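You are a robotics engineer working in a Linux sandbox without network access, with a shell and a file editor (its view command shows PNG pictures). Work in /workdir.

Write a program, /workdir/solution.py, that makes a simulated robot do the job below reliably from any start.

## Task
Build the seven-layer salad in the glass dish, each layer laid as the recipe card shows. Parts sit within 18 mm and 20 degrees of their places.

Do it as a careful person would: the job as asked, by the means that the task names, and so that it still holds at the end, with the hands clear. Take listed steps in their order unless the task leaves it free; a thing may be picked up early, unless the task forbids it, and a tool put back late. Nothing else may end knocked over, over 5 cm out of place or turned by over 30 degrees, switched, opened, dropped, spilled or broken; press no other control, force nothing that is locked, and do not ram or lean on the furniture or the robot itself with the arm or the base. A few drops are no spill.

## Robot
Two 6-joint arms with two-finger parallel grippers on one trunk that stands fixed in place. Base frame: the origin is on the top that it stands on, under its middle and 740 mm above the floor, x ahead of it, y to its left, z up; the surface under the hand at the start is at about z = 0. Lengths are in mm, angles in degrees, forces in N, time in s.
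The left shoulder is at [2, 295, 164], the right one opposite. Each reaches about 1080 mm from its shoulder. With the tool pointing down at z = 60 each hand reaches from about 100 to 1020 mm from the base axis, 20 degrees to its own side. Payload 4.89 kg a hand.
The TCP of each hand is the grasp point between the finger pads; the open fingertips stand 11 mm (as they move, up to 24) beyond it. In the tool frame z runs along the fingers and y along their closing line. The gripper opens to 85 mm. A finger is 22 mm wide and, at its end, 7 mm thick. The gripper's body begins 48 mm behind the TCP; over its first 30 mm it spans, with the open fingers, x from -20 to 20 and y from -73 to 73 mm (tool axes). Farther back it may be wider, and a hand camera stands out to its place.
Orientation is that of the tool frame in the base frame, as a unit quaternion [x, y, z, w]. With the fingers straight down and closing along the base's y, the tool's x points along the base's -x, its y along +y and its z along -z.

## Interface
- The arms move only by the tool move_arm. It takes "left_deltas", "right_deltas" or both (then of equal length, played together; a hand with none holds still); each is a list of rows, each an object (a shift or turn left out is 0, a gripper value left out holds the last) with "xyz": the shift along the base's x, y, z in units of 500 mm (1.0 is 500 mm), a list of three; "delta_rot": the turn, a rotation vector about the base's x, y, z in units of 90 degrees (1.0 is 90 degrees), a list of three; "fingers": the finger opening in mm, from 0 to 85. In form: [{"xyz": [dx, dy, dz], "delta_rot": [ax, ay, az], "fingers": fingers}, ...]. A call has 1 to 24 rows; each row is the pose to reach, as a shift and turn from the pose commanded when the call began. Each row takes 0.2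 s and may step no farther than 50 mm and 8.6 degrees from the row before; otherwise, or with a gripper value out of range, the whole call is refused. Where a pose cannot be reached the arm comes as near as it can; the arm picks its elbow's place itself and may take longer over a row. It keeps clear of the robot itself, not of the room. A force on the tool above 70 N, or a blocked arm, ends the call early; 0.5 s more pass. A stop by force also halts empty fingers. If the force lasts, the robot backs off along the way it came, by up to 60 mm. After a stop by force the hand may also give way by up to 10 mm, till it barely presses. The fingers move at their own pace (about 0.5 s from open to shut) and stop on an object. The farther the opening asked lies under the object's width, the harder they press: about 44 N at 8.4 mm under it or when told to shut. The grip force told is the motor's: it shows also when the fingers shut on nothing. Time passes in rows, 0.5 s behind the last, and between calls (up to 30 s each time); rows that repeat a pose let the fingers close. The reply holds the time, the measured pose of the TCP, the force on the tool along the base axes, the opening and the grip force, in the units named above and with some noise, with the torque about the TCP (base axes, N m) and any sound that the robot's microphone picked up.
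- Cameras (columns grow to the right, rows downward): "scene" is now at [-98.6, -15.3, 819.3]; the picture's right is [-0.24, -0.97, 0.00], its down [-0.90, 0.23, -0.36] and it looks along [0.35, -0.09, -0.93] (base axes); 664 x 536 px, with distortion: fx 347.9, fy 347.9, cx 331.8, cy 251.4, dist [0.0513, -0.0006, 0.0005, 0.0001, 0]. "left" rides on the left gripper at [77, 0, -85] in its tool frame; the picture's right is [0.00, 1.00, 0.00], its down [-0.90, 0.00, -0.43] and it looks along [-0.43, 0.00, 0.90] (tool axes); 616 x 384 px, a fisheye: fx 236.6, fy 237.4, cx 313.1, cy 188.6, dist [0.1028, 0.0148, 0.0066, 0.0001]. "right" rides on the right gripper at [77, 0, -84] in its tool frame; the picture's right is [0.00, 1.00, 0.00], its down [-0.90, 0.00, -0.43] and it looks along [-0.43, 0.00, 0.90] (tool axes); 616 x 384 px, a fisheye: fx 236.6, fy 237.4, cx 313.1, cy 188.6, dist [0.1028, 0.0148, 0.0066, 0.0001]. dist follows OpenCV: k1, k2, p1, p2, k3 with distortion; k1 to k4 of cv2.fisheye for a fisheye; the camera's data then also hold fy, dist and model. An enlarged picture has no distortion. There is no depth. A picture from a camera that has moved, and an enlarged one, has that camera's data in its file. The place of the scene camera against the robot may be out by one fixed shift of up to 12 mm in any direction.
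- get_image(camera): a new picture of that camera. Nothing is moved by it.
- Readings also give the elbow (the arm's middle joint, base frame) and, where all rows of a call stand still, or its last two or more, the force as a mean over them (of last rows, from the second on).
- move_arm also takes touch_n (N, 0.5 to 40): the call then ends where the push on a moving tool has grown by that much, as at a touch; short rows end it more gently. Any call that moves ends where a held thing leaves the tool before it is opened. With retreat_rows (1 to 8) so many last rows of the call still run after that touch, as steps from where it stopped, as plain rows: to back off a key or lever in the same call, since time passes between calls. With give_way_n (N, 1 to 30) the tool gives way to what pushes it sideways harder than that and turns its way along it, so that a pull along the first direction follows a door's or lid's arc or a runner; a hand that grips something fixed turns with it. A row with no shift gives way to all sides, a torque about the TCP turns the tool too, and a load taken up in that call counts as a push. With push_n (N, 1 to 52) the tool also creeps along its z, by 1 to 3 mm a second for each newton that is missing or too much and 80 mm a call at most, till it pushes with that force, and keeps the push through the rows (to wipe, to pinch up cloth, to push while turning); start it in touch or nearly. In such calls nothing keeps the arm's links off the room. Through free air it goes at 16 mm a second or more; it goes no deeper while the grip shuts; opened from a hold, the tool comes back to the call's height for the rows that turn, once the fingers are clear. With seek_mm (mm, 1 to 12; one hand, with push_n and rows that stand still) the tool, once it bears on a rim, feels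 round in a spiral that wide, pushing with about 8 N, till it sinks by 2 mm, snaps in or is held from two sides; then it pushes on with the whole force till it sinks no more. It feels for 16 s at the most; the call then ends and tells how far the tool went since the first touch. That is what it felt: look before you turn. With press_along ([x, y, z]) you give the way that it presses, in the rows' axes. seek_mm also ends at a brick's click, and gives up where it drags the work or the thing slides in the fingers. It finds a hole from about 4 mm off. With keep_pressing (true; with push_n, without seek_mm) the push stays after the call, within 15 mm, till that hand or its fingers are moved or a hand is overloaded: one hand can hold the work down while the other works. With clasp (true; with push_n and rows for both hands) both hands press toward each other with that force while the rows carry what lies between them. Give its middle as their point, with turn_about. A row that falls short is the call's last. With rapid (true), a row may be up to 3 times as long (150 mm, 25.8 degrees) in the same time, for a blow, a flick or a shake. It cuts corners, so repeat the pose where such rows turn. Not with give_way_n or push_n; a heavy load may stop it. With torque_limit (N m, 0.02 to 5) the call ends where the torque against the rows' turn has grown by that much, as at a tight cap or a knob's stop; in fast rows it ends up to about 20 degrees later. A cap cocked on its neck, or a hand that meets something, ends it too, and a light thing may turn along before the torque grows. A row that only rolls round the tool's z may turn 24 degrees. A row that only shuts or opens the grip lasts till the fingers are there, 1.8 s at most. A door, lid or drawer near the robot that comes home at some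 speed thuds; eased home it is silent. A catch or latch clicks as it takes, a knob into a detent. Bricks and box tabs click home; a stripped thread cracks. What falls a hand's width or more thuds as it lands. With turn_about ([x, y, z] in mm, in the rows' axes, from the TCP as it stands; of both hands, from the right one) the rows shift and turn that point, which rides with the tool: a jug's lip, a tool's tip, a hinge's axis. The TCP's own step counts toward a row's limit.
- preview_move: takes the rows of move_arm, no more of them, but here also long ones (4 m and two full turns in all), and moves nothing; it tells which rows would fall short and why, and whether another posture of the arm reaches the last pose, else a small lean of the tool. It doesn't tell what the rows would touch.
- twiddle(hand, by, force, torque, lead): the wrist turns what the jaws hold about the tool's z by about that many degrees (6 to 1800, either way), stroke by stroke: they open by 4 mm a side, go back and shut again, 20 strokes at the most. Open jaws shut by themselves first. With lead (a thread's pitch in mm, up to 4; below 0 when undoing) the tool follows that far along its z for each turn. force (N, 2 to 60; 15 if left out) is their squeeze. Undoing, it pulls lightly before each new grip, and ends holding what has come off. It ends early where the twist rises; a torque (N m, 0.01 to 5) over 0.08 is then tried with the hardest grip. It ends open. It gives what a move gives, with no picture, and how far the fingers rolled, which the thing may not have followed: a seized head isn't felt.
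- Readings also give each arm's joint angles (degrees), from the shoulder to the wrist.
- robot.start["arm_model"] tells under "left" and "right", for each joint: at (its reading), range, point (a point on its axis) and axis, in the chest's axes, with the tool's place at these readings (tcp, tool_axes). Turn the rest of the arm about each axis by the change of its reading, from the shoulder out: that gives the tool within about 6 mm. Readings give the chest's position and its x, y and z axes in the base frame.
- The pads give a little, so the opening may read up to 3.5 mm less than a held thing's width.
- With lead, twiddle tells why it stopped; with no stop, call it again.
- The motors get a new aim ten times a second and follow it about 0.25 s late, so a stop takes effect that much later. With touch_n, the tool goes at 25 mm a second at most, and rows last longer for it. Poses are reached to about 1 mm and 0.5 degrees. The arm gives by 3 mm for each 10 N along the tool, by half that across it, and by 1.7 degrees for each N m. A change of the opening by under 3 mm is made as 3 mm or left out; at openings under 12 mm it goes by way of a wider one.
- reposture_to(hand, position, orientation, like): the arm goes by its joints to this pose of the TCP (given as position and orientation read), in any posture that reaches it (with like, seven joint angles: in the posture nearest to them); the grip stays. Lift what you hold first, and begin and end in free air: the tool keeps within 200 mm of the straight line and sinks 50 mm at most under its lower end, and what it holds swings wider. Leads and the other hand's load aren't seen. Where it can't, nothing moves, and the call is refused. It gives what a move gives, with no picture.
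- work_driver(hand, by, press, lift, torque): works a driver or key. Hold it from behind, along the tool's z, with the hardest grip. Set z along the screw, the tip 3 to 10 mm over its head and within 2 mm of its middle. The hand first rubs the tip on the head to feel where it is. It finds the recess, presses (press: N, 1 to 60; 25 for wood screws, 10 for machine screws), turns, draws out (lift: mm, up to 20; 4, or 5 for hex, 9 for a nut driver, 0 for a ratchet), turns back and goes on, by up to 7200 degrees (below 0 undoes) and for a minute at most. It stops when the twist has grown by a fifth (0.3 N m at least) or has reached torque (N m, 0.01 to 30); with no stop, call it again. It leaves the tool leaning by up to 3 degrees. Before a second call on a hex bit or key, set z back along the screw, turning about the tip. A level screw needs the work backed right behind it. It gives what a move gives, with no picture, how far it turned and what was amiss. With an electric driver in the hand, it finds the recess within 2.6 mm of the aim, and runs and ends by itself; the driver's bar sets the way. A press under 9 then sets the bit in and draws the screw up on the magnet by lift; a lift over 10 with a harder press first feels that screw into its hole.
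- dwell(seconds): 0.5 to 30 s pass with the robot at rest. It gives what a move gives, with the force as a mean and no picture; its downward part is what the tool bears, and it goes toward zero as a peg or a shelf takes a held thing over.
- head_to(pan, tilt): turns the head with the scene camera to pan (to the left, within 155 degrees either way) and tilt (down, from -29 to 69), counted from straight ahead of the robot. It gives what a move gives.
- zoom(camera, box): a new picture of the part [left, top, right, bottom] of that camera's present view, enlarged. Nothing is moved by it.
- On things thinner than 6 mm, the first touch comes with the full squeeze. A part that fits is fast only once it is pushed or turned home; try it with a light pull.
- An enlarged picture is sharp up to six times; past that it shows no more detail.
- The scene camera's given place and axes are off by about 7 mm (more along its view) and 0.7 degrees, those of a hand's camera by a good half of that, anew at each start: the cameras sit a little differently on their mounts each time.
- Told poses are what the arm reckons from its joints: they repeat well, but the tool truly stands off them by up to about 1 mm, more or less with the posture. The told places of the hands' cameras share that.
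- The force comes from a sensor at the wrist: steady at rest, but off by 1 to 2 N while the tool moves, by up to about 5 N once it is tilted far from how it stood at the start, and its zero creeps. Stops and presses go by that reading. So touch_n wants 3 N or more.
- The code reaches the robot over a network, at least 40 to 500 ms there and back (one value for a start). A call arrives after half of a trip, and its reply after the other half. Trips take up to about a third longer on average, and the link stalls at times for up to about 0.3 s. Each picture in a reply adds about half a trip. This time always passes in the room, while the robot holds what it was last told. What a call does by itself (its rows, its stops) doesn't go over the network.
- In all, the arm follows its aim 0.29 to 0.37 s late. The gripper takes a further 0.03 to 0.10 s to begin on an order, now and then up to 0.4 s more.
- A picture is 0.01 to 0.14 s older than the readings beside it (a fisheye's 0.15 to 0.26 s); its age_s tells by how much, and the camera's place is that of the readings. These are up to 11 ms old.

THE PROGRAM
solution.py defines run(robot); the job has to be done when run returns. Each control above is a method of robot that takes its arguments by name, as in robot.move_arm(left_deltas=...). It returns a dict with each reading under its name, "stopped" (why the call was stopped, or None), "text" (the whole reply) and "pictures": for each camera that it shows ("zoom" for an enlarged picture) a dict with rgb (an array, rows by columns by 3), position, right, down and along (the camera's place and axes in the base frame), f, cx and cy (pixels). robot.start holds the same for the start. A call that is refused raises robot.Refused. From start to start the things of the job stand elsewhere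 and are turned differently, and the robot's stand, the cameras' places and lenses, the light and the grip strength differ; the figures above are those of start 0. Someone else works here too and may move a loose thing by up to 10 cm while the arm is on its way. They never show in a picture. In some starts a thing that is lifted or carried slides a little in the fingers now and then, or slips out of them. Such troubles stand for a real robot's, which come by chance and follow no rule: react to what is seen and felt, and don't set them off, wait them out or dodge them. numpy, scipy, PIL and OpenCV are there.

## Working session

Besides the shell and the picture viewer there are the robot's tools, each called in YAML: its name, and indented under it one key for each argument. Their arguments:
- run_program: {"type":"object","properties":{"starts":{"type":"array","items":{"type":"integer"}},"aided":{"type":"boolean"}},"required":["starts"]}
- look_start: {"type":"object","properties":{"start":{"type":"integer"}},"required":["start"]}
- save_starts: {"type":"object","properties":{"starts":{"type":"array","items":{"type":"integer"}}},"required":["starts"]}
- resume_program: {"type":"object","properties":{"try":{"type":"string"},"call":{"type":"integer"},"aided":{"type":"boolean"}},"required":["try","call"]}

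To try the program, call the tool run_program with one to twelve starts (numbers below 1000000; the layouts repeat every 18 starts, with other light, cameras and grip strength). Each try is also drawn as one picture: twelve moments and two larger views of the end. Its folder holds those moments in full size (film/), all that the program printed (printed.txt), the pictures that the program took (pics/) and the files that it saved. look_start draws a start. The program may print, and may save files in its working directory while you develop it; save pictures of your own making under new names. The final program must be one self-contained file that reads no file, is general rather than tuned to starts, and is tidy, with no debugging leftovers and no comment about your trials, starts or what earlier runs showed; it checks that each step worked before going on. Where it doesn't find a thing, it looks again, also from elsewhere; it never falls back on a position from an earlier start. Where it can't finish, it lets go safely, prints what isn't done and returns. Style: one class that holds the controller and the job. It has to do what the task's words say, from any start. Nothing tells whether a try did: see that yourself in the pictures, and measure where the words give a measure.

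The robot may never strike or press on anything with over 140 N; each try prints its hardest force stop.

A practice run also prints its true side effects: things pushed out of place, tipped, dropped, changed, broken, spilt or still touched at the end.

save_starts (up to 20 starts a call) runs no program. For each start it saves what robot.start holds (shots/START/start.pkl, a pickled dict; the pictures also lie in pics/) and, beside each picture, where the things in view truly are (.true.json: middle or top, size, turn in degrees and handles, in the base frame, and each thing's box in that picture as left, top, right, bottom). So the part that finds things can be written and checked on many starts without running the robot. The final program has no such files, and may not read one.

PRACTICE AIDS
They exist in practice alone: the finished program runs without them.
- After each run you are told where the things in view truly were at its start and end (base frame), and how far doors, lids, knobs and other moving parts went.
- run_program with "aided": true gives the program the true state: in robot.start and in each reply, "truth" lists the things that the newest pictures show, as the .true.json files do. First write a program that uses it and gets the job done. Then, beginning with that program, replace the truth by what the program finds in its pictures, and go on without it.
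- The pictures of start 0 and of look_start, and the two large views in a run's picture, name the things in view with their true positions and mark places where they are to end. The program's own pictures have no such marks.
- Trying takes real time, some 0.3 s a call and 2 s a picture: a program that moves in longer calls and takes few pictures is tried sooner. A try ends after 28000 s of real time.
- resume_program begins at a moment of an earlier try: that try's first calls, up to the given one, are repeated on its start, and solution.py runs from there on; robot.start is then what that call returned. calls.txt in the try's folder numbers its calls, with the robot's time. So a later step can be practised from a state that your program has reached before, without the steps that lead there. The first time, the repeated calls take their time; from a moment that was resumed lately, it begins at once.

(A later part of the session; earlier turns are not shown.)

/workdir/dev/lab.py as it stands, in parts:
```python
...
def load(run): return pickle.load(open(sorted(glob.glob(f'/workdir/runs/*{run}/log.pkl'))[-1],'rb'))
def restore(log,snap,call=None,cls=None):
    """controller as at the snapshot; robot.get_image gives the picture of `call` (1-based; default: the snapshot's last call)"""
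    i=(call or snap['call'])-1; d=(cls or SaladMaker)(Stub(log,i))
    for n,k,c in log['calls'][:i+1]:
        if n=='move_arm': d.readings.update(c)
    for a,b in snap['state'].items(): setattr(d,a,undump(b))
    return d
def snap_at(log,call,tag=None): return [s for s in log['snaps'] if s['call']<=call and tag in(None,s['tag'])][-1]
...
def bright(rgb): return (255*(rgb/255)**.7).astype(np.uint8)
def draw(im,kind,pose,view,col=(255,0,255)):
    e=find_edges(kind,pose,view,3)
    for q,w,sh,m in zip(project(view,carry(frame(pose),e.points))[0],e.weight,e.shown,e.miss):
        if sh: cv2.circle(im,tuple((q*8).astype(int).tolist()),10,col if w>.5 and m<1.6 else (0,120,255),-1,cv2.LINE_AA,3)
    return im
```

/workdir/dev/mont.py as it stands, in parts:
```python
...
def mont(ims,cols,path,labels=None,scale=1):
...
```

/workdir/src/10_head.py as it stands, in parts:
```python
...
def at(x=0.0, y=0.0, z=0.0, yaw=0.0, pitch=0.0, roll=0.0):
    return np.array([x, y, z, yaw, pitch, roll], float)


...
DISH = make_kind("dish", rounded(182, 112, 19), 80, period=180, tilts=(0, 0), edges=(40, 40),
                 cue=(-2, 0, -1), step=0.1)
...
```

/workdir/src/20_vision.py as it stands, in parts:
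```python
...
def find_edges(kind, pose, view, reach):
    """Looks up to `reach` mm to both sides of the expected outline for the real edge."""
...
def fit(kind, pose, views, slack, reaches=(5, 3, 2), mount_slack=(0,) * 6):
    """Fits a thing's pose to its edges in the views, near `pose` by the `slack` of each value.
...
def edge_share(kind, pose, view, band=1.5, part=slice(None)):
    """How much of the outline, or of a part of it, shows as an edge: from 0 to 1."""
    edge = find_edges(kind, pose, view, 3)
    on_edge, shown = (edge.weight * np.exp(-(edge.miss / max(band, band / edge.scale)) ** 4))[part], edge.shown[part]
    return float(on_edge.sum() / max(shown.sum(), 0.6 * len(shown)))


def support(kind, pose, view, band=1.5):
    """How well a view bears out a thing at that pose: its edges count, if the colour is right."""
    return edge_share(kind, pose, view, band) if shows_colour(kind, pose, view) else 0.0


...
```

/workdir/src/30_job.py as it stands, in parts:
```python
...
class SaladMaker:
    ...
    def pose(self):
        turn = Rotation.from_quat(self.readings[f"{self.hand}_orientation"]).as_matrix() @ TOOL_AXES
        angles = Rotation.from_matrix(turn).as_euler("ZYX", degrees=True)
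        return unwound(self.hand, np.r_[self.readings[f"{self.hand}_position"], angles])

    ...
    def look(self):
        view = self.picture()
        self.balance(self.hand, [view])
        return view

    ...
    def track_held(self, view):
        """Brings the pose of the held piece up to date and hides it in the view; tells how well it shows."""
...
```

```bash
cd /workdir; sed -n 400,781p src/30_job.py
```

```text
            return False
        views.append(self.look_at(piece, 55))
        for board in self.boards:
            if distance(board, piece.pose[None, :3])[0] < 120:
                board.pose = fit(BOARD, board.pose, views, at(8, 8, yaw=1.5), (12, 8, 4, 2))
        for other in self.loose:
            if other is not piece and distance(other, piece.pose[None, :3])[0] < 80:
                self.refine(other, views)
        if not self.refine(piece, views):
            raise RuntimeError(f"the two views of the {piece.kind.name} do not agree")
        return True

    # ---- taking and laying

    def grips(self, piece, room, plain):
        """The ways to take a piece that leave `room` mm between the hand and the things, the best first.

        Not every grip goes directly to the dish: a piece swings in fingers that lean steeply.
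        """
        kind, things = piece.kind, self.obstacles(but=piece)
        by_the_ends = kind is CAULIFLOWER or kind is PEA and len(piece.setbacks) > 3
        turns = range(0, 360, 20 if kind is ONION else 90 if by_the_ends else 180)
        shifts = [shift for shift in (0, -14, 14, -28, 28) if abs(shift) < kind.length / 4 - 2]
        variants = [(0, 0, 0, 20)] if plain else product(shifts, (0, 0.6), (0, 1.5, 3), (20, 12, 6))
        deepest, yaw, options = min(kind.height - 1.5, 9), self.pose()[3], []
        for turn, pitch, (shift, levelled, less, spare) in product(turns, (0, -12, 12, -25, 25, -38, 38), variants):
            cost = (abs(wrap(piece.pose[3] + turn - yaw)) / 90 + abs(shift) / 4 + abs(pitch) / 4
                    + 3 * levelled + 2 * less + 36 / spare + 6 * (turn % 180 > 0 and kind is not ONION))
            options.append((cost, turn, shift, pitch, levelled, deepest - less, spare))
        for _, turn, shift, pitch, levelled, depth, spare in sorted(options):
            width = np.ptp(kind.outline @ [-np.sin(np.radians(turn)), np.cos(np.radians(turn))])
            opening, slope = min(width + spare, 85), compose(piece.pose, at(yaw=turn))[5]
            if levelled and abs(slope) < 6:
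                continue
            pose = compose(piece.pose, at(shift, 0, kind.height / 2 - depth, turn, pitch, -levelled * slope),
                           at(x=-np.clip(pitch / 2.5, -11, 11), z=finger_reach(width - 3)))
            sweep = [(0, width - 3), (0, (width + opening) / 2), (0, opening), (12, opening), (45, opening)]
            swept = (carry(frame(pose), hand_points(span) + (0, 0, back)) for back, span in sweep)
            if may_reach(self.hand, pose) and all(clearance(points, things, room) > 0.9 for points in swept):
                hold = compose(inverse(pose), piece.pose, at(yaw=turn if kind is ONION else 0))
                yield Record(piece=piece, kind=kind, pose=hold, taken=pose, width=width, opening=opening,
                             posture=(turn, pitch), direct=abs(pitch) < 30 and not piece.upturned)

    def placings(self, grip, slot):
        """The hand's poses that let the gripped piece down on its slot, the least drop and turn first."""
        options, things, points = [], self.obstacles(but=grip.piece), hand_points(grip.width + 5)
        period = 180 if grip.kind is PEA and len(grip.piece.setbacks) > 2 else grip.kind.period
        for turn in range(0, 360, period or 90):
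            pose = compose(self.dish.pose, slot + at(yaw=turn), inverse(grip.pose))
            drop = 32
            while drop > 1 and clearance(carry(frame(pose + at(z=drop - 2)), points), things) > 1:
                drop -= 1
            if drop < 32 and may_reach(self.hand, pose):
                swing = abs(unwound(self.hand, pose)[3] - self.pose()[3])
                options.append((drop + swing / 40, turn, pose + at(z=drop)))
        return [pose for _, _, pose in sorted(options)]

    def over_dish(self, pose):
        """The pose from which the hand goes straight down, high enough for a piece that hangs askew."""
        return pose + at(z=max(60, 150 - pose[2]))

    def plan(self, piece, slot, room, plain=False):
        """A grip with which the hand can both take the piece and lay it, with the way to above it; or None."""
        refused = set()
        for grip in self.grips(piece, room, plain):
            if grip.posture not in refused:
                hover, lifted = compose(grip.taken, at(z=45)), grip.taken + at(z=max(40, 135 - grip.taken[2]))
                for placing in self.placings(grip, slot) if grip.direct else [self.way_back()[0]]:
                    over = self.over_dish(placing)
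                    grip.way = self.route(hover, grip.taken, lifted, *detour(self.hand, lifted, over), over, placing)
                    if grip.way:
                        return grip
                refused.add(grip.posture)
                if len(refused) > 11:
                    break
        return None

    def slide_goals(self, piece, slot):
        """Where to slide a piece that the fingers cannot get round: onto its slot, or out into the open."""
        kind, things, place = piece.kind, self.obstacles(but=piece), compose(self.dish.pose, slot)
        if self.in_dish(piece) and abs(piece.pose[2] - place[2]) < 5:
            yield at(*place[:2], piece.pose[2], piece.pose[3] - np.clip(turn_off(kind, piece.pose, place), -50, 50))
            return
        body = shell(kind, piece.pose) + (0, 0, 2)
        needed = min(clearance(body, things), 1.5) - 0.5
        for length, angle in product((15, 28, 45, 80, 130), np.radians(piece.pose[3] + np.arange(90, 450, 30))):
            shift = at(length * np.cos(angle), length * np.sin(angle))
            goal = dropped(kind, piece.pose + shift, things)
            on_table = (apart(goal, place) < apart(piece.pose, place)
                        or any(distance(board, goal[None, :3])[0] < 110 for board in self.boards))
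            swept = np.vstack([body + share * shift[:3] for share in np.linspace(0.1, 1, 10)])
            if (on_table and -1 < piece.pose[2] - goal[2] < 7 and clearance(swept, things) > needed
                    and off_bases(swept) > min(85, off_bases(body) - 1) and self.easy_at(piece, goal, slot)):
                yield piece.pose + shift

    def easy_at(self, piece, pose, slot):
        """Whether the piece would be easy to take if it lay at that pose."""
        known, piece.pose = piece.pose, pose
        try:
            return self.plan(piece, slot, 8, plain=True) is not None
        finally:
            piece.pose = known

    def slide(self, piece, slot):
        """Slides a piece under a light push of the fingertips on its top; tells whether there was a way to."""
        kind, things, refused = piece.kind, self.obstacles(but=piece), 0
        for goal in self.slide_goals(piece, slot):
            for pitch, share, aside, turn in product((0, 35, -35), (0.35, 0.1), (0, -6, 6), (90, 270, 0, 180)):
                opening = share * (kind.length if turn % 180 else kind.width)
                tips = compose(at(0, aside, kind.height / 2, turn, pitch),
                               at(x=-11 * np.sign(pitch), z=finger_reach(opening)))
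                start, end = (unwound(self.hand, compose(at(*pose[:4]), tips)) for pose in (piece.pose, goal))
                if refused < 12 and abs(end[3] - start[3]) < 60 and all(
                        may_reach(self.hand, pose)
                        and clearance(carry(frame(pose), hand_points(opening)), things, 1) > 1
                        for pose in np.linspace(start, end, 4)):
                    way = self.route(start + at(z=45), start, end)
                    refused += way is None
                    if way:
                        self.move(*way, fingers=float(opening))
                        self.press_and_shift(start, end - start)
                        piece.pose = goal
                        return True
        return False

    def press_and_shift(self, top, shift):
        """Goes down till the fingertips touch, shifts them under a light push and rises."""
        unloaded = self.robot.dwell(seconds=0.5)[f"{self.hand}_contact_force"][2]
        if self.move(top + at(z=10), step=5, feel=True) and self.move(top - at(z=5), step=1.5, feel=True):
            raise RuntimeError("the fingertips felt nothing to slide")
        now = self.pose()
        path = [now] * 2 + path_through([now, now + shift], max(3, apart(shift, at()) / 18), 3) + [now + shift] * 2
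        push = {"push_n": max(1.0, 3.5 + unloaded), "press_along": [0, 0, -1]}
        self.readings.update(self.robot.move_arm(**self.rows(path), **push))
        self.move(self.pose() + at(z=40), step=10)

    def take(self, grip):
        piece = grip.piece
        self.move(*grip.way, fingers=float(grip.opening))
        view = self.masked(self.look(), piece)
        seen = fit(piece.kind, piece.pose, [view], piece.kind.slack * [1, 1, 0, 1, 0, 0])
        if support(piece.kind, seen, view) < SEEN or apart(seen, piece.pose) > 5:
            raise RuntimeError(f"the {piece.kind.name} is no longer where it was seen")
        if not (self.move(compose(grip.taken, at(z=12)), step=5, feel=True) and self.move(grip.taken, step=2.5, feel=True)):
            if np.linalg.norm((self.pose() - grip.taken)[:3]) > 3:
                raise RuntimeError(f"a finger met something beside the {piece.kind.name}")
            self.move(compose(self.pose(), at(z=2)))
        self.close_on(grip)
        self.held, self.searches = grip, 0
        self.loose = without(self.loose, piece)
        self.move(self.pose() + at(z=15), step=8)
        self.move(grip.taken + at(z=max(40, 135 - grip.taken[2])), step=30)
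        if self.track_held(self.look()) < 0.36 and grip.direct and grip.kind.length > 100 and len(piece.setbacks) < 3:
            raise RuntimeError(f"the {grip.kind.name} is not held as planned")

    def close_on(self, grip):
        """Closes the fingers on a piece; cheddar and bacon break in a firm grip."""
        gentle = min(4.0, 0.8 + 9 / self.stiffness)
        aim = grip.width - (5.7 if grip.kind is CHEDDAR else gentle if grip.kind is BACON else 6.5)
        self.set_fingers(aim)
        if not (self.holds(grip.kind) and abs(self.opening() - grip.width) < 7.5):
            self.set_fingers(grip.opening)
            raise RuntimeError(f"the fingers missed the {grip.kind.name}")
        if self.opening() > aim + 4:
            self.stiffness = self.readings[f"{self.hand}_finger_force"] / (self.opening() - aim)

    def turn_over(self):
        """Passes the held piece to the other hand, which takes it from its underside."""
        grip, giver, side = self.held, self.hand, SIDES[self.hand]
        taker, = set(SIDES) - {giver}
        given = compose(grip.pose, at(yaw=grip.posture[0]))
        taken = at(given[0] - np.copysign(34, given[0]), 0, 13 - grip.kind.height / 2 - finger_reach(grip.width - 3))
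        meeting = at(400, -250 * side, 280, 30 * side, 0, -90 * side)
        poses = {giver: compose(meeting, inverse(given)), taker: compose(meeting + at(roll=180), inverse(taken))}
        backed = {hand: compose(pose, at(z=80)) for hand, pose in poses.items()}
        waiting = {giver: at(400, 150 * side, 280), taker: upright(backed[taker])}
        self.travel(waiting[giver])
        self.hand, self.held, keeper, grip.opening = taker, None, giver, grip.width + 20
        try:
            self.move(*self.way_back()[1::-1], waiting[taker], backed[taker], fingers=grip.opening)
            self.hand = giver
            self.move(upright(backed[giver]), backed[giver], poses[giver])
            self.hand = taker
            self.move(compose(poses[taker], at(z=15)), step=20)
            self.move(poses[taker], step=2.5, feel=True)
            self.close_on(grip)
            self.hand, keeper, grip.pose, grip.piece.upturned = giver, taker, taken, False
            self.set_fingers(grip.opening)
        finally:
            for self.hand in (giver, taker) if keeper == taker else (taker, giver):
                self.move(backed[self.hand], step=20)
            for self.hand in (giver, taker):
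                self.move(upright(backed[self.hand]), waiting[self.hand])
            self.hand, = set(SIDES) - {keeper}
            self.park()
            self.hand, self.held = keeper, grip
        self.check_load()

    def spare_place(self):
        """The hand's pose that puts the held piece down flat in the open, where it is easy to take again."""
        kind, things, side = self.held.kind, self.obstacles(), SIDES[self.hand]
        spots = [at(x, y * side, 0, yaw) for x, y, yaw
                 in product(range(120, 451, 30), range(-200, 401, 30), (0, -90 * side, 90 * side, 180))]
        for spot in sorted(spots, key=lambda spot: apart(spot, (350, 300 * side)) + abs(spot[3])):
            place = dropped(kind, spot, things)
            pose = compose(place + at(z=3), inverse(self.held.pose))
            around = np.vstack([shell(kind, place, margin) for margin in (-5, 10, 25)]) + (0, 0, 2)
            if (place[2] < 14 + kind.height / 2 and np.ptp(floor_under(shell(kind, place), things)) < 1
                    and off_bases(place) > 280 and clearance(around, things) > 1 and may_reach(self.hand, pose)
                    and clearance(carry(frame(pose), hand_points(self.opening() + 10)), things) > 1
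                    and self.route(pose + at(z=150), pose)):
                return pose
        raise RuntimeError(f"there is no room to put the {kind.name} down")

    def put_down(self, pose):
        self.travel(pose + at(z=150))
        self.move(pose + at(z=50), step=20)
        self.move(pose, step=4, feel=True)
        self.let_go()

    def placing_near(self, slot, known):
        """The pose to let go at, turned about as the `known` one."""
        for pose in self.placings(self.held, slot):
            if abs(wrap(pose[3] - known[3])) < 45:
                return pose
        raise RuntimeError(f"the {self.held.kind.name} cannot be laid as it is held")

    def lay(self, slot):
        """Carries the held piece to its slot and lets it go there."""
        name = self.held.kind.name
        placing = next((pose for pose in self.placings(self.held, slot) if self.route(self.over_dish(pose), pose)), None)
        if placing is None:
            raise RuntimeError(f"the {name} cannot be brought to the dish")
        for _ in range(3):
            self.find_dish(placing)
            placing = self.placing_near(slot, placing)
            self.travel(self.over_dish(placing))
            if self.move(placing + at(z=10), step=5, feel=True):
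                view = self.look()
                self.track_held(view)
                placing = self.placing_near(slot, placing)
                rim = fit(DISH, self.dish.pose, [view], at(0.5, 0.5, yaw=0.2), (3, 2))
                if (support(DISH, rim, view) > 0.25 and apart(placing, self.pose()) < 7
                        and np.abs(wrap(placing - self.pose())[3:]).max() < 10):
                    self.move(placing, step=2, feel=True)
                    return self.let_go()
            self.move(self.over_dish(self.pose()), step=20)
        raise RuntimeError(f"the {name} does not go down into the dish")

    def let_go(self):
        """Opens a little and rises."""
        opening = max(self.held.width, self.opening()) + 5
        self.give_up_load()
        self.set_fingers(opening)
        self.move(self.pose() + at(z=12), step=6)
        self.move(self.over_dish(self.pose()), step=25)

    def count_in(self, piece, slots):
        """Counts a piece as laid if it lies flat on an open slot; tells whether it does."""
        own = compose(inverse(self.dish.pose), piece.pose)
        for slot in [] if piece.upturned else self.open_slots(slots):
            if np.linalg.norm((own - slot)[:3]) < 13 and np.hypot(turn_off(piece.kind, own, slot), tilt_of(own)) < 15:
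                self.loose = without(self.loose, piece)
                piece.pose, piece.slot = at(*own[:2], slot[2], own[3]), slot
                self.laid.append(piece)
                return True
        return False

    def review(self, piece, slots):
        """Looks into the dish for a piece that has left the fingers, and for the others of its layer."""
        if apart(piece.pose, self.dish.pose) < 170:
            view = self.find_dish(self.pose())
            layer = [other for other in self.laid if other.kind is piece.kind]
            self.laid, self.loose = without(self.laid, *layer), self.loose + layer
            for other in layer:
                other.pose = compose(self.dish.pose, other.pose)
            for other in layer:
                if self.refine(other, [view], 60):
                    self.count_in(other, slots)
            if self.in_dish(piece) and self.refine(piece, [view], 80) or self.find_in_dish(piece, view, slots):
                self.count_in(piece, slots)
        self.unchecked = None

    def find_in_dish(self, piece, view, slots):
        known, piece.pose = piece.pose, compose(self.dish.pose, at(z=slots[0][2]))
        if self.refine(piece, [view], 80) and self.in_dish(piece):
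            return True
        piece.pose = known
        return False

    # ---- the order of things

    def hand_cost(self, hand, piece):
        out = np.linalg.norm(from_base(hand, piece.pose))
        awkward = 10 * max(0, 265 - out) + 0.5 * max(0, out - 700) + 10 * max(0, out - 880)
        return (min(awkward, 400) + 5000 * (out > 1030) + 30 * (hand != self.hand)
                + 200 * piece.setbacks.count(hand) - 500 * self.in_dish(piece))

    def recover(self):
        """After a setback: brings the hand up and puts down what it holds."""
        if self.hand and self.pose()[2] < 120:
            backed = compose(self.pose(), at(z=15))
            self.move(backed, self.over_dish(backed), step=20)
        if self.held:
            self.put_down(self.spare_place())

    def add_piece(self, kind, slots):
        """Takes the handiest piece of the kind to the first open slot, or searches for one."""
        pieces = [piece for piece in self.loose if piece.kind is kind]
        if not pieces:
            self.search_for(kind)
            return
        hand, piece = min(product(SIDES, pieces), key=lambda choice: self.hand_cost(*choice))
        piece.setbacks.append(hand)
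        self.use(hand)
        if hand not in self.mounts:
            self.calibrate()
        seen = self.inspect(piece)
        if self.count_in(piece, slots):
            return
        if not seen:
            self.loose = without(self.loose, piece)
            raise RuntimeError(f"the {kind.name} is not where it was seen")
        slot = min(self.open_slots(slots),
                   key=lambda slot: self.in_dish(piece) * apart(compose(self.dish.pose, slot), piece.pose))
        grip, shifts = self.plan(piece, slot, 4), piece.setbacks.count("shifted")
        if not grip and shifts < 3 and self.slide(piece, slot):
            piece.setbacks[-1] = "shifted"
            return
        grip = grip or self.plan(piece, slot, 1.5) or self.plan(piece, slot, 0)
        if not grip and shifts >= 3 and self.slide(piece, slot):
            return
        if not grip:
            raise RuntimeError(f"the {hand} hand has no free grip on the {kind.name}")
        self.take(grip)
        if grip.direct:
            self.lay(slot)
            return
        if piece.upturned:
            self.turn_over()
        self.put_down(self.spare_place())
        piece.setbacks[-1] = "shifted"

    def open_slots(self, slots):
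        return [slot for slot in slots if not any(piece.slot is slot for piece in self.laid)]

    def attempt(self, step, *arguments):
        """Runs a step; tells whether it went through."""
        try:
            step(*arguments)
        except (RuntimeError, self.robot.Refused) as setback:
            print(f"Setback: {setback}.")
            return False
        return True

    def advance(self, kind, slots):
        """Does the next thing that a layer needs."""
        self.recover()
        if self.dish_lost:
            self.search_for(DISH)
        elif self.unchecked:
            self.review(self.unchecked, slots)
        else:
            self.add_piece(kind, slots)

    def build(self):
        if not self.attempt(self.clear_table):
            print("Not done: the whole salad, as the arms cannot move freely.")
            return
        for kind, slots in RECIPE:
            for _ in range(2 * len(slots) + 14):
                if self.open_slots(slots):
                    self.attempt(self.advance, kind, slots)
            if self.open_slots(slots):
                print(f"Not done: the {kind.name} layer and those above it.")
                break
        self.attempt(self.recover)
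        self.attempt(self.park)


def run(robot):
    SaladMaker(robot).build()
```

```bash
cd /workdir; cat dev/hook.py; cat dev/ev.sh; cat dev/tr.sh; cat dev/rs.py; ls runs | tail -30
```

```text
# ---- development harness (not part of the final program)
import pickle, time, traceback
NAMES={'lettuce':'iceberg slab','cauliflower':'cauliflower slice','onion':'onion slice','celery':'celery stick','pea pod':'pea pod','cheddar':'cheddar slice','bacon':'bacon rasher','dish':'glass dish','board':'prep board','card':'recipe card'}
np.set_printoptions(precision=1,suppress=True,linewidth=250)
class Spy:
    def __init__(s,r): s.r=r; s.start=r.start; s.Refused=r.Refused; s.calls=[]; s.truth=[]; s.t=0; s.lines=[]
    def __getattr__(s,n):
        def f(**k):
            r=getattr(s.r,n)(**k); s.t=r.get('time_s',s.t)
            if n=='move_arm' and r.get('truth'): s.watch(r)
            s.truth=r.get('truth') or []
            c={a:b for a,b in r.items() if a!='pictures'}
            c['pictures']={a:{x:(cv2.imencode('.png',y)[1] if x=='rgb' else y) for x,y in p.items()} for a,p in (r.get('pictures') or {}).items()}
            s.calls.append((n,k,c))
            if n=='preview_move' and 'every row' not in r['text']: s.log('    preview:',r['text'][:150].replace('\n',' '))
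            if n=='move_arm' and (r['stopped'] or 'reach' in r['text']): s.log('    move:',r['stopped'],[l[:140] for l in r['text'].split('\n') if 'reach' in l],{a:b for a,b in r.items() if 'contact' in a})
            if n=='move_arm' and 'sound' in r['text']: s.log('    sound:',[l for l in r['text'].split('\n') if 'sound' in l])
            return r
        return f
    def watch(s,r):
        d=s.d; h=d.hand
        if not h: return
        M=np.eye(4); M[:3,:3]=Rotation.from_quat(r[h+'_orientation']).as_matrix()@TOOL_AXES; M[:3,3]=r[h+'_position']; old=s.truth; own=None
        if d.held:
            T=[t for t in r['truth'] if t['name']==NAMES[d.held.kind.name]]
            if T:
                own=min(T,key=lambda t:np.linalg.norm(t['centre']-M[:3,3])); p=carry(np.linalg.inv(M),own['centre'])
                if s.inhand is not None and np.linalg.norm(p-s.inhand)>2.8: s.log('    SLIDE',own['name'],s.inhand,'->',p,'tilt',own['tilt'],'w',r[h+'_width'],'tcp',M[:3,3])
                s.inhand=p
        else: s.inhand=None
        for t in r['truth']:
            O=[o for o in old if o['name']==t['name']]
            if t is own or t['name']=='prep board' or len(O)!=sum(x['name']==t['name'] for x in r['truth']): continue
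            o=min(O,key=lambda o:np.linalg.norm(np.subtract(o['centre'],t['centre'])))
            if apart(o['centre'],t['centre'])>3.5 or abs(o['tilt']-t['tilt'])>12: s.log('    MOVED',t['name'],o['centre'],o['yaw'],o['tilt'],'->',t['centre'],t['yaw'],t['tilt'],'tcp',np.array(d.readings[h+'_position']),'->',M[:3,3])
    def log(s,*a): s.lines.append(f'{len(s.calls):4d} {s.t:5.0f} '+' '.join(map(str,a)))
class Dev(SaladMaker):
    def err(s,kind,pose):
        T=[t for t in s.robot.truth if t['name']==NAMES[kind.name]]
        if not T: return f'at {pose}'
        t=min(T,key=lambda t:apart(t['centre'],pose)); y=t['yaw']+(90 if kind is PEA else 0)
        return f"at {pose} ERR {pose[:3]-t['centre']} yaw {wrap(pose[3]-y,kind.period or 1e-6):.1f} tilt {tilt_of(pose):.0f}/{t['tilt']}"
    def snap(s,tag,**k):
        import copy
        s.snaps.append(dict(tag=tag,call=len(s.robot.calls),**k,state=copy.deepcopy({a:dump(b) for a,b in vars(s).items() if a not in('robot','snaps','readings')})))
    def survey(s):
        super().survey(); s.robot.log('survey',' '.join(f'{p.kind.name[:4]}{p.score*100:.0f}' for p in [s.dish,s.card,*s.boards,*s.loose] if p and hasattr(p,'score')))
    def calibrate(s):
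        super().calibrate(); s.robot.log('calib',s.hand,pose_of(s.mounts[s.hand]),'shift',s.scene_shift[:2],'white',s.whites[s.hand]*100,s.err(DISH,s.dish.pose))
    def inspect(s,p):
        s.robot.log('==',p.kind.name,s.hand,p.pose); s.snap('inspect',piece=dump(p)); r=super().inspect(p); s.robot.log('  inspect',r,'UPTURNED'*int(p.upturned),s.err(p.kind,p.pose)); return r
    def plan(s,p,slot,room,plain=False):
        if plain: return super().plan(p,slot,room,plain)
        if room==4: s.snap('plan',piece=dump(p),slot=slot)
        t=time.process_time(); g=super().plan(p,slot,room); s.robot.log(f'  plan{room}',*((g.taken,'hold',g.pose,f'open {g.opening:.0f}') if g else ['none']),f'{time.process_time()-t:.1f}s'); return g
    def slide(s,p,slot):
        a=p.pose.copy(); r=super().slide(p,slot); s.robot.log('  SHOVE',r,p.kind.name,a[:4],'by',(p.pose-a)[:4],s.err(p.kind,p.pose).split(']',1)[1]); return r
    def set_fingers(s,o):
        super().set_fingers(o); s.robot.log(f'  fingers {o:.1f}->',s.opening(),s.readings[s.hand+'_finger_force'],s.readings[s.hand+'_contact_force'],'z',s.pose()[2])
    def track_held(s,v):
        s.snap('held'); own=copied(v); r=super().track_held(v); w=compose(s.pose(),s.held.pose)
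        s.robot.log('  held',s.held.pose,f'sup {support(s.held.kind,w,own):.2f} w {s.opening()} f {s.readings[s.hand+"_finger_force"]}',s.err(s.held.kind,w).split(']',1)[1],f'm {r:.2f}'); return r
    def turn_over(s): s.robot.log('  TURN OVER'); s.snap('turn'); super().turn_over()
    def put_down(s,p): s.robot.log('  PUT DOWN',p); super().put_down(p)
    def track_dish(s,v):
        s.snap('dish'); r=super().track_dish(v); s.robot.log('  dish',r,f'sup {support(DISH,s.dish.pose,v):.2f}',s.err(DISH,s.dish.pose)); return r
    def count_in(s,p,slots):
        w=p.pose.copy(); r=super().count_in(p,slots)
        s.robot.log('  laid' if r else '  not in place',compose(inverse(s.dish.pose),w)[[0,1,3]],s.err(p.kind,w).split(']',1)[1]) if r or s.in_dish(p) else 0
        return r
    def review(s,p,slots):
        s.snap('review'); super().review(p,slots)
        for p in s.loose:
            if s.in_dish(p): s.robot.log('  STRAY',s.err(p.kind,p.pose))
    def sweep(s,k): s.robot.log('SWEEP',k.name); super().sweep(k)
    def let_go(s): s.snap('letgo'); super().let_go()
    def attempt(s,step,*a):
        def f():
            try: step(*a)
            except Exception as e: s.robot.log('  SETBACK',repr(e)[:170]); raise
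        return super().attempt(f)
def dump(o):
    if isinstance(o,list): return [dump(x) for x in o]
    if isinstance(o,Record): return {'_kind':o.name} if hasattr(o,'outline') else {'_rec':{a:dump(b) for a,b in vars(o).items()}}
    return o
def run(robot):
    spy=Spy(robot); d=spy.d=Dev(spy); spy.inhand=None; d.snaps=[]
    try: d.build()
    except Exception: spy.log(traceback.format_exc()); print(traceback.format_exc()[-900:])
    finally:
        pickle.dump(dict(calls=spy.calls,snaps=d.snaps,start={k:v for k,v in robot.start.items() if k!='pictures'}),open('log.pkl','wb')); open('trace.txt','w').write('\n'.join(spy.lines)+'\n')
#!/bin/bash
# events of runs
for d in "$@"; do echo "--- $d"; grep "SETBACK\|MOVED\|SLIDE\|STRAY\|not in place\|SWEEP\|SHOVE\|TURN\|PUT\|sound\|Traceback" /workdir/runs/*$d/trace.txt | sed 's/RuntimeError//; s/\.0\([],]\)/\1/g; s/  */ /g' | cut -c1-170; done
#!/bin/bash
# tr.sh RUN FROM TO : trace lines between calls
awk -v a=$2 -v b=$3 '$1>=a && $1<=b' /workdir/runs/*$1/trace.txt | grep -v "${SKIP:-preview\|dish True\|held}" | sed 's/\.0\([], ]\)/\1/g; s/\. / /g; s/  */ /g; s/RuntimeError//; s/; the commanded.*//' | cut -c1-${W:-150}
# rs.py RUN CALL [script] : builds solution.py that resumes from the snapshot at or before CALL
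from lab import *
import base64
log=load(sys.argv[1]); sn=snap_at(log,int(sys.argv[2])); d=restore(log,sn)
rd={k:v for k,v in d.readings.items() if k.startswith(('left_','right_'))}
blob=base64.b64encode(pickle.dumps((sn['state'],rd))).decode()
body=open(sys.argv[3]).read() if len(sys.argv)>3 else 'def test(d,robot):\n    Dev.clear_table=lambda s:None; d.build()\n'
os.system('/workdir/dev/mk.sh')
open('/workdir/solution.py','a').write(f'''
import base64
KINDS={{k.name:k for k in (LETTUCE,CAULIFLOWER,ONION,CELERY,PEA,CHEDDAR,BACON,DISH,BOARD,CARD)}}
def undump(o):
    if isinstance(o,list): return [undump(x) for x in o]
    if isinstance(o,dict) and '_kind' in o: return KINDS[o['_kind']]
    if isinstance(o,dict) and '_rec' in o: return Record(**{{a:undump(b) for a,b in o['_rec'].items()}})
    return o
{body}
def run(robot):
    spy=Spy(robot); d=spy.d=Dev(spy); spy.inhand=None; d.snaps=[]
    state,rd=pickle.loads(base64.b64decode("{blob}")); d.readings.update(rd); d.dish_lost=False
    for a,b in state.items(): setattr(d,a,undump(b))
    if d.unchecked: d.unchecked=min(d.loose,key=lambda p:apart(p.pose,d.unchecked.pose)+99*(p.kind is not d.unchecked.kind))
    for p in d.laid+d.loose: p.upturned=getattr(p,'upturned',False)
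    for p in d.laid: p.slot=next(s for k,S in RECIPE for s in S if k is p.kind and np.allclose(s,p.slot))
    try: test(d,spy)
    except Exception: spy.log(traceback.format_exc()); print(traceback.format_exc()[-900:])
    finally:
        pickle.dump(dict(calls=spy.calls,snaps=d.snaps,start={{**{{k:v for k,v in robot.start.items() if k!='pictures'}},**rd}}),open('log.pkl','wb')); open('trace.txt','w').write('\\n'.join(spy.lines)+'\\n')
''')
print('resume at call',sn['call'],sn['tag'])
021_start1043
022_start1043
023_start1043
024_start1044
024_start1045
024_start1046
024_start1047
024_start1048
024_start1049
024_start1050
024_start1051
024_start1052
024_start1053
024_start1054
024_start1061
025_start1048
026_start1061
027_start1061
028_start1055
028_start1056
028_start1057
028_start1058
028_start1059
028_start1060
028_start1062
028_start1063
028_start1064
028_start1065
028_start1066
028_start1067
```

```bash
cd /workdir/dev; ./ev.sh 028_start1060 028_start1058; W=170 ./tr.sh 028_start1060 0 1000 | grep -n "pea\|SETBACK\|move:" | head -40
```

```text
--- 028_start1060
 340 405 MOVED pea pod [226, -474, 17] 83.0 0 -> [234, -462, 17] 83.0 0 tcp [ 226.2 -472.4 46.9] -> [ 234.9 -461.2 46.9]
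 342 407 SHOVE True pea pod [ 226.5 -472.7 17.5 173.1] by [ 9. 12. 0. 0.] ERR [ 1.5 1.3 -0.5] yaw 0.1 tilt 0/0
 343 409 SETBACK ('the left arm fell short')
 360 426 SETBACK ('the pea pod cannot be brought to the dish')
 361 426 PUT DOWN [357.4 281.7 41.5 -0. 0. 0. ]
--- 028_start1058
 94 119 SETBACK ('the cauliflower does not go down into the dish')
 95 119 PUT DOWN [330. 310. 38.8 -0. 0. 0. ]
 173 223 SLIDE cauliflower slice [ 0.5 -0.5 -18.3] -> [ -2.1 -0. -19.2] tilt 3 w 52.1 tcp [234.7 -1.7 185.2]
1: 11 14 survey card93 boar84 boar84 lett98 caul100 caul100 onio100 onio98 cele96 cele94 pea 99 pea 97 pea 97 ched97 baco82 baco78
49: 250 299 == pea pod right [ 321.8 -520.9 14.5 172.2 -1.5 0 ]
55: 285 349 == pea pod left [ 260.2 -342.7 17.5 -168.6 0 -0 ]
62: 316 385 == pea pod left [ 226.1 -471.8 17.5 172.8 0 -0 ]
65: 340 403 move: stopped in row 11 (left hand): the force on the tool changed by as much as was asked
66: 340 405 MOVED pea pod [226, -474, 17] 83 0 -> [234, -462, 17] 83 0 tcp [ 226.2 -472.4 46.9] -> [ 234.9 -461.2 46.9]
67: 342 407 SHOVE True pea pod [ 226.5 -472.7 17.5 173.1] by [ 9 12 0 0.] ERR [ 1.5 1.3 -0.5] yaw 0.1 tilt 0/0
68: 343 409 move: None ['left hand out of reach, approached as far as the arm can: row 4 (row 4: joint 3 at its end (1 is at the shoulder); short by 11 mm and 0 '] {'left_co
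69: 343 409 SETBACK ('the left arm fell short')
70: 343 409 == pea pod left [ 235.5 -460.7 17.5 173.1 0 0 ]
74: 360 426 SETBACK ('the pea pod cannot be brought to the dish')
77: 373 452 == pea pod right [360.1 280.3 17.5 -0.3 0 0 ]
```

```bash
cd /workdir/dev; W=190 SKIP=xxxx ./tr.sh 028_start1060 245 400; W=190 SKIP=xxxx ./tr.sh 028_start1058 60 100
```

```text
 250 299 calib right [ 1.5 3.3 -9.7 -0.2 -0.1 -0.3] shift [ 5.4 -17.6] white [ 12.9 -24.5 0 ] at [ 235.6 -106.1 40 -88.4 0 0 ] ERR [-0.4 -0.1 0 ] yaw -0.4 tilt 0/0
 250 299 == pea pod right [ 321.8 -520.9 14.5 172.2 -1.5 0 ]
 256 306 inspect True at [ 323.1 -525.6 5.5 173 0 -0 ] ERR [ 0.1 1.4 -0.5] yaw 0 tilt 0/180
 257 306 plan4 [ 323.1 -525.6 26.5 -7 0 0 ] hold [ -0 0 -21 -180 0 0.] open 21 0.1s
 262 314 fingers 8.9-> 15.3 26 [-0.6, -1.1, 0.4] z 26.3
 265 318 held [ -0 0 -21 -180 0 0.] sup 0.53 w 14.8 f 25.6 ERR [ 0.3 -0.2 -0.2] yaw 0.1 tilt 0/179 m 0.95
 270 324 held [ -0 0 -21 -180 0 0.] sup 0.00 w 14.8 f 25.1 ERR [-0.7 -0.3 0.1] yaw -0.2 tilt 0/180 m 0.99
 270 324 dish True sup 0.78 at [ 235.6 -106.1 40 -88.4 0 0 ] ERR [-0.4 -0.1 0 ] yaw -0.4 tilt 0/0
 274 329 held [ -0 0 -21 -180 0 0.] sup 0.00 w 14.8 f 25.4 ERR [-0.5 -0.3 0.1] yaw -0.3 tilt 0/180 m 0.96
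 276 332 fingers 20.4-> 20 0.2 [-0.4, -0.6, 1.1] z 86.7
 281 337 dish True sup 0.81 at [ 235.6 -106.1 40 -88.4 0 0 ] ERR [-0.4 -0.1 0 ] yaw -0.4 tilt 0/0
 281 337 laid [-40.9 -0.8 89.5] ERR [-0.3 -1.2 0.5] yaw -0.8 tilt 0/180
 285 349 == pea pod left [ 260.2 -342.7 17.5 -168.6 0 -0 ]
 291 354 inspect True at [ 260.8 -342.3 17.5 -168.6 0 -0 ] ERR [ 0.8 -0.3 -0.5] yaw -0.6 tilt 0/0
 292 354 plan4 [ 260.8 -342.3 38.5 11.4 0 0 ] hold [ 0 0 -21 180 0 0.] open 35 0.0s
 297 363 fingers 8.9-> 15.3 25.6 [-0.1, 0.5, 0.6] z 38.4
 300 366 held [ 0 0 -21 180 0 0.] sup 0.68 w 15.3 f 24.7 ERR [ 0.3 -0.1 -0.3] yaw 0.5 tilt 0/1 m 0.92
 305 372 held [ 0 0 -21 180 0 0.] sup 0.00 w 14.8 f 25.1 ERR [-1 0.6 0 ] yaw 0.4 tilt 0/1 m 0.96
 305 372 dish True sup 0.93 at [ 235.6 -106.1 40 -88.4 0 0 ] ERR [-0.4 -0.1 0 ] yaw -0.4 tilt 0/0
 309 377 held [ 0 0 -21 180 0 0.] sup 0.00 w 14.8 f 24.8 ERR [-0.4 0.1 -0.6] yaw -0.2 tilt 0/1 m 0.98
 311 380 fingers 20.4-> 20 0 [-0.3, 0, 0.4] z 86.3
 316 385 dish True sup 0.93 at [ 235.6 -106.1 40 -88.4 0 0 ] ERR [-0.4 -0.1 0 ] yaw -0.4 tilt 0/0
 316 385 laid [-42 0.5 89.9] ERR [ 1 -0.1 0.5] yaw -0.4 tilt 0/180
 316 385 laid [42.5 0.3 90.2] ERR [ 0.2 -0.6 0.5] yaw -0.2 tilt 0/0
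 316 385 == pea pod left [ 226.1 -471.8 17.5 172.8 0 -0 ]
 322 390 inspect True at [ 226.5 -472.7 17.5 173.1 0 -0 ] ERR [ 0.5 0.3 -0.5] yaw 0.1 tilt 0/0
 323 390 preview: left hand would fall short: row 3 (row 3: joint 3 at its end (1 is at the shoulder); short by 35 mm and 0 degrees; another posture of the arm reac
 324 390 preview: left hand would fall short: row 2, 3, 4, 5, 7 (row 2: joint 3 at its end (1 is at the shoulder); short by 150 mm and 0 degrees; another posture of
 325 390 preview: left hand would fall short: row 7, 8, 14, 15, 17 (row 7: joint 6 at its end (1 is at the shoulder); short by 4 mm and 10 degrees; another posture 
 326 390 preview: left hand would fall short: row 5, 6 (row 5: the arm would meet the other arm; short by 44 mm and 0 degrees; another posture of the arm reaches th
 327 390 preview: left hand would fall short: row 2, 3, 4, 5, 6, 7, 8, 9, 10 (row 2: joint 3 at its end (1 is at the shoulder); short by 150 mm and 0 degrees; anoth
 328 390 preview: left hand would fall short: row 7, 8, 11, 12, 13, 14 (row 7: joint 6 at its end (1 is at the shoulder); short by 4 mm and 10 degrees; another post
 328 390 plan4 none 0.3s
 329 390 preview: left hand would fall short: row 3 (row 3: joint 3 at its end (1 is at the shoulder); short by 21 mm and 0 degrees; another posture of the arm reac
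 330 390 preview: left hand would fall short: row 2, 3, 4, 7 (row 2: joint 3 at its end (1 is at the shoulder); short by 150 mm and 0 degrees; another posture of th
 331 390 preview: left hand would fall short: row 7, 8, 14, 17 (row 7: joint 6 at its end (1 is at the shoulder); short by 4 mm and 10 degrees; another posture of t
 332 390 preview: left hand would fall short: row 6 (row 6: joint 3 at its end (1 is at the shoulder); short by 11 mm and 0 degrees; another posture of the arm reac
 333 390 preview: left hand would fall short: row 2, 3, 4, 5, 6, 7, 10 (row 2: joint 3 at its end (1 is at the shoulder); short by 150 mm and 0 degrees; another pos
 334 390 preview: left hand would fall short: row 7, 8, 11, 14 (row 7: joint 6 at its end (1 is at the shoulder); short by 4 mm and 10 degrees; another posture of t
 340 403 move: stopped in row 11 (left hand): the force on the tool changed by as much as was asked
 340 405 MOVED pea pod [226, -474, 17] 83 0 -> [234, -462, 17] 83 0 tcp [ 226.2 -472.4 46.9] -> [ 234.9 -461.2 46.9]
 342 407 SHOVE True pea pod [ 226.5 -472.7 17.5 173.1] by [ 9 12 0 0.] ERR [ 1.5 1.3 -0.5] yaw 0.1 tilt 0/0
 343 409 move: None ['left hand out of reach, approached as far as the arm can: row 4 (row 4: joint 3 at its end (1 is at the shoulder); short by 11 mm and 0 '] {'left_contact_force': [-0.4,
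 343 409 SETBACK ('the left arm fell short')
 343 409 == pea pod left [ 235.5 -460.7 17.5 173.1 0 0 ]
 349 414 inspect True at [ 234.8 -461.6 17.5 173.1 0 -0 ] ERR [ 0.8 0.4 -0.5] yaw 0.1 tilt 0/0
 350 414 plan4 [ 234.8 -461.6 38.5 173.1 0 0 ] hold [ -0 -0 -21 0 0 0.] open 35 0.0s
 355 423 fingers 8.9-> 15.3 25.3 [-0.3, 0.8, 0] z 38.5
 358 426 held [ 2.6 -1.7 -21 0 0 0 ] sup 0.00 w 15.3 f 25.8 ERR [-1.4 2.1 -0.8] yaw 0.2 tilt 0/4 m 0.90
 359 426 preview: left hand would fall short: row 1 (row 1: joint 3 at its end (1 is at the shoulder); short by 13 mm and 0 degrees; another posture of the arm reac
 360 426 preview: left hand would fall short: row 1 (row 1: joint 3 at its end (1 is at the shoulder); short by 13 mm and 0 degrees; another posture of the arm reac
 360 426 SETBACK ('the pea pod cannot be brought to the dish')
 361 426 PUT DOWN [357.4 281.7 41.5 -0 0 0 ]
 367 440 fingers 20.4-> 20 0 [-0.2, 0.4, -0.5] z 41.6
 373 452 == pea pod right [360.1 280.3 17.5 -0.3 0 0 ]
 379 458 inspect True at [357.8 281.8 17.5 -0.7 0 -0 ] ERR [-0.2 -0.2 -0.5] yaw -0.7 tilt 0/0
 380 458 plan4 [357.8 281.8 38.5 -0.7 0 0 ] hold [ 0 0 -21 0 0 0.] open 35 0.1s
 385 465 fingers 8.9-> 14.8 25.1 [-0.6, 0.6, 1] z 38.9
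 388 468 held [ 0 0 -21 0 0 0.] sup 0.88 w 14.8 f 25.4 ERR [ 0.2 -0.2 0.2] yaw 0.2 tilt 0/1 m 0.97
 392 471 held [ 0 0 -21 0 0 0.] sup 0.92 w 14.8 f 25.4 ERR [-0.4 -0.5 0.4] yaw -0.4 tilt 0/0 m 0.98
 392 471 dish True sup 0.80 at [ 235.6 -106.1 40 -88.4 0 0 ] ERR [-0.4 -0.1 0 ] yaw -0.4 tilt 0/0
 396 476 held [ 0 0 -21 0 0 0.] sup 0.96 w 14.8 f 25.4 ERR [-0.7 -0.2 1 ] yaw -0.4 tilt 0/1 m 1.00
 398 480 fingers 20.4-> 20 0 [-0.4, -0.5, 1.2] z 86.5
 60 78 inspect True at [335.3 127.3 18 -70.1 0 -0 ] ERR [ 0.3 -0.7 0 ] yaw -0.1 tilt 0/0
 61 78 plan4 [335.3 127.3 35.8 -70.1 0 0 ] hold [ -0 -0 -17.8 0 0 0 ] open 74 0.0s
 66 88 fingers 48.0-> 52.1 14 [-1.1, 0.5, 3.4] z 37.0
 69 90 held [ -0 -0 -17.8 0 0 0 ] sup 0.17 w 52.1 f 14 ERR [ 0.4 -0.6 1.2] yaw 0.1 tilt 0/0 m 0.48
 73 93 held [ -0 -0 -17.8 0 0 0 ] sup 0.20 w 52.1 f 13.6 ERR [-0.3 -0.2 0.9] yaw 0.6 tilt 0/0 m 0.69
 73 93 dish True sup 0.81 at [237.4 -38.9 40 -86.2 0 0 ] ERR [ 0.4 -0.9 0 ] yaw -0.2 tilt 0/0
 77 99 held [ -0 -0 -17.8 0 0 0 ] sup 0.31 w 52.1 f 13.8 ERR [ 0.4 -0.8 1.2] yaw 0.1 tilt 0/0 m 0.85
 81 102 held [ -0 -0 -17.8 0 0 0 ] sup 0.18 w 52.1 f 14.4 ERR [ 0.2 -0.3 1.5] yaw 0.7 tilt 0/0 m 0.71
 81 102 dish True sup 0.78 at [237.4 -38.9 40 -86.2 0 0 ] ERR [ 0.4 -0.9 0 ] yaw -0.2 tilt 0/0
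 85 108 held [ -0 -0 -17.8 0 0 0 ] sup 0.28 w 52.1 f 13.2 ERR [ 0.1 -0.3 1.7] yaw 0.6 tilt 0/0 m 0.85
 89 111 held [ -0 -0 -17.8 0 0 0 ] sup 0.17 w 52.1 f 14.1 ERR [ 0.3 -0.3 0.9] yaw 0.2 tilt 0/0 m 0.69
 89 111 dish True sup 0.76 at [237.4 -38.9 40 -86.2 0 0 ] ERR [ 0.4 -0.9 0 ] yaw -0.2 tilt 0/0
 93 117 held [ -0 -0 -17.8 0 0 0 ] sup 0.29 w 52.1 f 14.1 ERR [ 0.3 -1.1 1.8] yaw 0.7 tilt 1/1 m 0.84
 94 119 SETBACK ('the cauliflower does not go down into the dish')
 95 119 PUT DOWN [330 310 38.8 -0 0 0 ]
 100 129 fingers 59.5-> 60.1 0.1 [-0.7, 0.1, 0.4] z 38.5
```

```bash
cd /workdir/dev; cat lab.py; cat pv.py; cat v4.py; W=190 SKIP=xxxx ./tr.sh 028_start1058 100 150
```

```text
import sys,glob,pickle,time,os; sys.path.insert(0,'/workdir/dev'); from mont import *
exec(''.join(open(f).read() for f in sorted(glob.glob('/workdir/'+os.environ.get('SRC','src')+'/*.py')))+open('/workdir/dev/hook.py').read())
KINDS={k.name:k for k in (LETTUCE,CAULIFLOWER,ONION,CELERY,PEA,CHEDDAR,BACON,DISH,BOARD,CARD)}
def undump(o):
    if isinstance(o,list): return [undump(x) for x in o]
    if isinstance(o,dict) and '_kind' in o: return KINDS[o['_kind']]
    if isinstance(o,dict) and '_rec' in o: return Record(**{'upturned':False,**{a:undump(b) for a,b in o['_rec'].items()}})
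    return o.copy() if isinstance(o,(np.ndarray,dict)) else o
class Stub:
    Refused=ValueError
    def __init__(s,log,i): s.log=log; s.i=i; s.start=log['start']; s.truth=log['calls'][i][2].get('truth') or []
    def get_image(s,**k):
        c=dict(s.log['calls'][s.i][2]); c['pictures']={a:{**p,'rgb':cv2.imdecode(p['rgb'],1)} for a,p in c['pictures'].items()}; s.rgb=list(c['pictures'].values())[0]['rgb']; return c
    def preview_move(s,**k): return {'text':'every row is in reach'}
def load(run): return pickle.load(open(sorted(glob.glob(f'/workdir/runs/*{run}/log.pkl'))[-1],'rb'))
def restore(log,snap,call=None,cls=None):
    """controller as at the snapshot; robot.get_image gives the picture of `call` (1-based; default: the snapshot's last call)"""
    i=(call or snap['call'])-1; d=(cls or SaladMaker)(Stub(log,i))
    for n,k,c in log['calls'][:i+1]:
        if n=='move_arm': d.readings.update(c)
    for a,b in snap['state'].items(): setattr(d,a,undump(b))
    return d
def snap_at(log,call,tag=None): return [s for s in log['snaps'] if s['call']<=call and tag in(None,s['tag'])][-1]
def truth(d,kind,near):
    T=[t for t in d.robot.truth if t['name']==NAMES[kind.name]]
    if not T: return None
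    t=min(T,key=lambda t:np.linalg.norm(np.array(t['centre'])-near[:3])); p=at(*t['centre'],t['yaw']+(90 if kind is PEA else 0)); return p
def bright(rgb): return (255*(rgb/255)**.7).astype(np.uint8)
def draw(im,kind,pose,view,col=(255,0,255)):
    e=find_edges(kind,pose,view,3)
    for q,w,sh,m in zip(project(view,carry(frame(pose),e.points))[0],e.weight,e.shown,e.miss):
        if sh: cv2.circle(im,tuple((q*8).astype(int).tolist()),10,col if w>.5 and m<1.6 else (0,120,255),-1,cv2.LINE_AA,3)
    return im
from lab import *
log=load(sys.argv[1]); a,b=map(int,sys.argv[2:4]); rd=dict(log['start'])
for i,(n,k,c) in enumerate(log['calls'],1):
    if n=='move_arm': rd.update(c)
    if n=='preview_move' and a<=i<=b:
        h=list(k)[0][:-7]; d=SaladMaker(Stub(log,0)); d.readings=rd; d.hand=h; now=d.pose(); P=[]
        for r in k[h+'_deltas']:
            M=frame(now); M[:3,:3]=Rotation.from_rotvec(np.array(r['delta_rot'])*90,degrees=True).as_matrix()@M[:3,:3]; M[:3,3]+=np.array(r['xyz'])*500; P.append(unwound(h,pose_of(M))[:4].round().astype(int).tolist())
        t=c['text']; import re; m=re.search(r'short: row ([\d, ]+)\(row (\d+): ([^)]*)',t)
        print(i,h,'from',now[:4].round(), 'OK' if not m else f"rows {m[1]} at {P[int(m[2])-1]} {m[3][:70]}", 'end',P[-1])
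# montage of the pictures nearest before the calls; RUN:CALL ..., optional crop
from lab import *
ims=[];tags=[];L={}
crop=eval(os.environ.get('CROP','None')); cols=int(os.environ.get('COLS',3))
for a in sys.argv[1:]:
    run,call=a.split(':'); call=int(call); log=L.setdefault(run,None) or load(run); L[run]=log
    while log['calls'][call-1][0]!='get_image': call-=1
    rgb=cv2.imdecode(list(log['calls'][call-1][2]['pictures'].values())[0]['rgb'],1); im=bright(rgb)
    if crop: im=cv2.resize(im[crop[1]:crop[3],crop[0]:crop[2]],None,fx=crop[4],fy=crop[4],interpolation=cv2.INTER_CUBIC)
    ims.append(im.copy()); tags.append(f'{run[-4:]}:{call}')
mont(ims,cols,'/workdir/tmp/a.png',tags)
 100 129 fingers 59.5-> 60.1 0.1 [-0.7, 0.1, 0.4] z 38.5
 102 132 == cauliflower left [240.7 135.3 18 47.3 0 -0 ]
 108 137 inspect True at [241.5 134.9 18 47.8 0 -0 ] ERR [ 0.5 -0.1 0 ] yaw -0.2 tilt 0/0
 109 137 plan4 [241.5 134.9 35.8 47.8 0 0 ] hold [ 0 0 -17.8 0 0 0 ] open 74 0.0s
 114 147 fingers 48.0-> 52.1 12.8 [-0.9, -1.2, 3.8] z 36.6
 117 149 held [ 0 0 -17.8 0 0 0 ] sup 0.27 w 52.1 f 13 ERR [ 0.1 -0.2 1.4] yaw 0.9 tilt 0/0 m 0.86
 121 154 held [ 0 0 -17.8 0 0 0 ] sup 0.16 w 52.1 f 12.8 ERR [-0.2 0.1 1.2] yaw 0.9 tilt 0/1 m 0.70
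 121 154 dish True sup 0.83 at [237.4 -38.9 40 -86.2 0 0 ] ERR [ 0.4 -0.9 0 ] yaw -0.2 tilt 0/0
 125 160 held [ 0 0 -17.8 0 0 0 ] sup 0.27 w 52.1 f 12.6 ERR [-0.4 0.2 0.8] yaw -0.1 tilt 0/0 m 0.84
 129 163 held [ 0 0 -17.8 0 0 0 ] sup 0.19 w 52.1 f 13.2 ERR [ 0.1 -0.3 1 ] yaw 0.4 tilt 0/0 m 0.68
 129 163 dish True sup 0.84 at [237.4 -38.9 40 -86.2 0 0 ] ERR [ 0.4 -0.9 0 ] yaw -0.2 tilt 0/0
 133 169 held [ 0 0 -17.8 0 0 0 ] sup 0.26 w 52.1 f 12.4 ERR [ 0.1 -0.4 1.2] yaw 0.6 tilt 0/0 m 0.85
 135 172 fingers 59.5-> 60.1 0 [0, 0, 1.4] z 58.5
 140 177 dish True sup 0.76 at [237.4 -38.9 40 -86.2 0 0 ] ERR [ 0.4 -0.9 0 ] yaw -0.2 tilt 0/0
 140 177 laid [-35.5 0.2 -1.9] ERR [ 0.2 -0.4 0 ] yaw -0.1 tilt 0/0
```

```bash
cd /workdir/dev; cat > e_rim.py <<'E'
from lab import *
log=load(sys.argv[1]); ims=[];tags=[]
for c in map(int,sys.argv[2:]):
    sn=snap_at(log,c,'held'); d=restore(log,sn); v=d.look(); d.track_held(v)
    rim=fit(DISH,d.dish.pose,[v],at(.5,.5,yaw=.2),(3,2)); e=find_edges(DISH,rim,v,3)
    print(sn['call'],'sup',support(DISH,rim,v),'share',edge_share(DISH,rim,v),'shown',e.shown.mean(),'pose',d.pose())
    ims.append(draw(bright(d.robot.rgb).copy(),DISH,rim,v)); tags.append(str(c))
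mont(ims,2,'/workdir/tmp/a.png',tags)
E
python3 e_rim.py 028_start1058 77 85 125 133
```

```text
77 sup 0.1678319324427051 share 0.1678319324427051 shown 0.34375 pose [235.5  -2.8  69.  -85.9   0.1  -0.2]
85 sup 0.21137832785374563 share 0.21137832785374563 shown 0.34375 pose [235.2  -3.3  69.5 -86.4   0.1  -0.2]
125 sup 0.1605201599581259 share 0.1605201599581259 shown 0.34375 pose [235.7  -2.8  68.6 -86.1   0.   -0.3]
133 sup 0.26099126523886834 share 0.26099126523886834 shown 0.34375 pose [235.2  -3.4  69.  -86.4   0.   -0.2]
```

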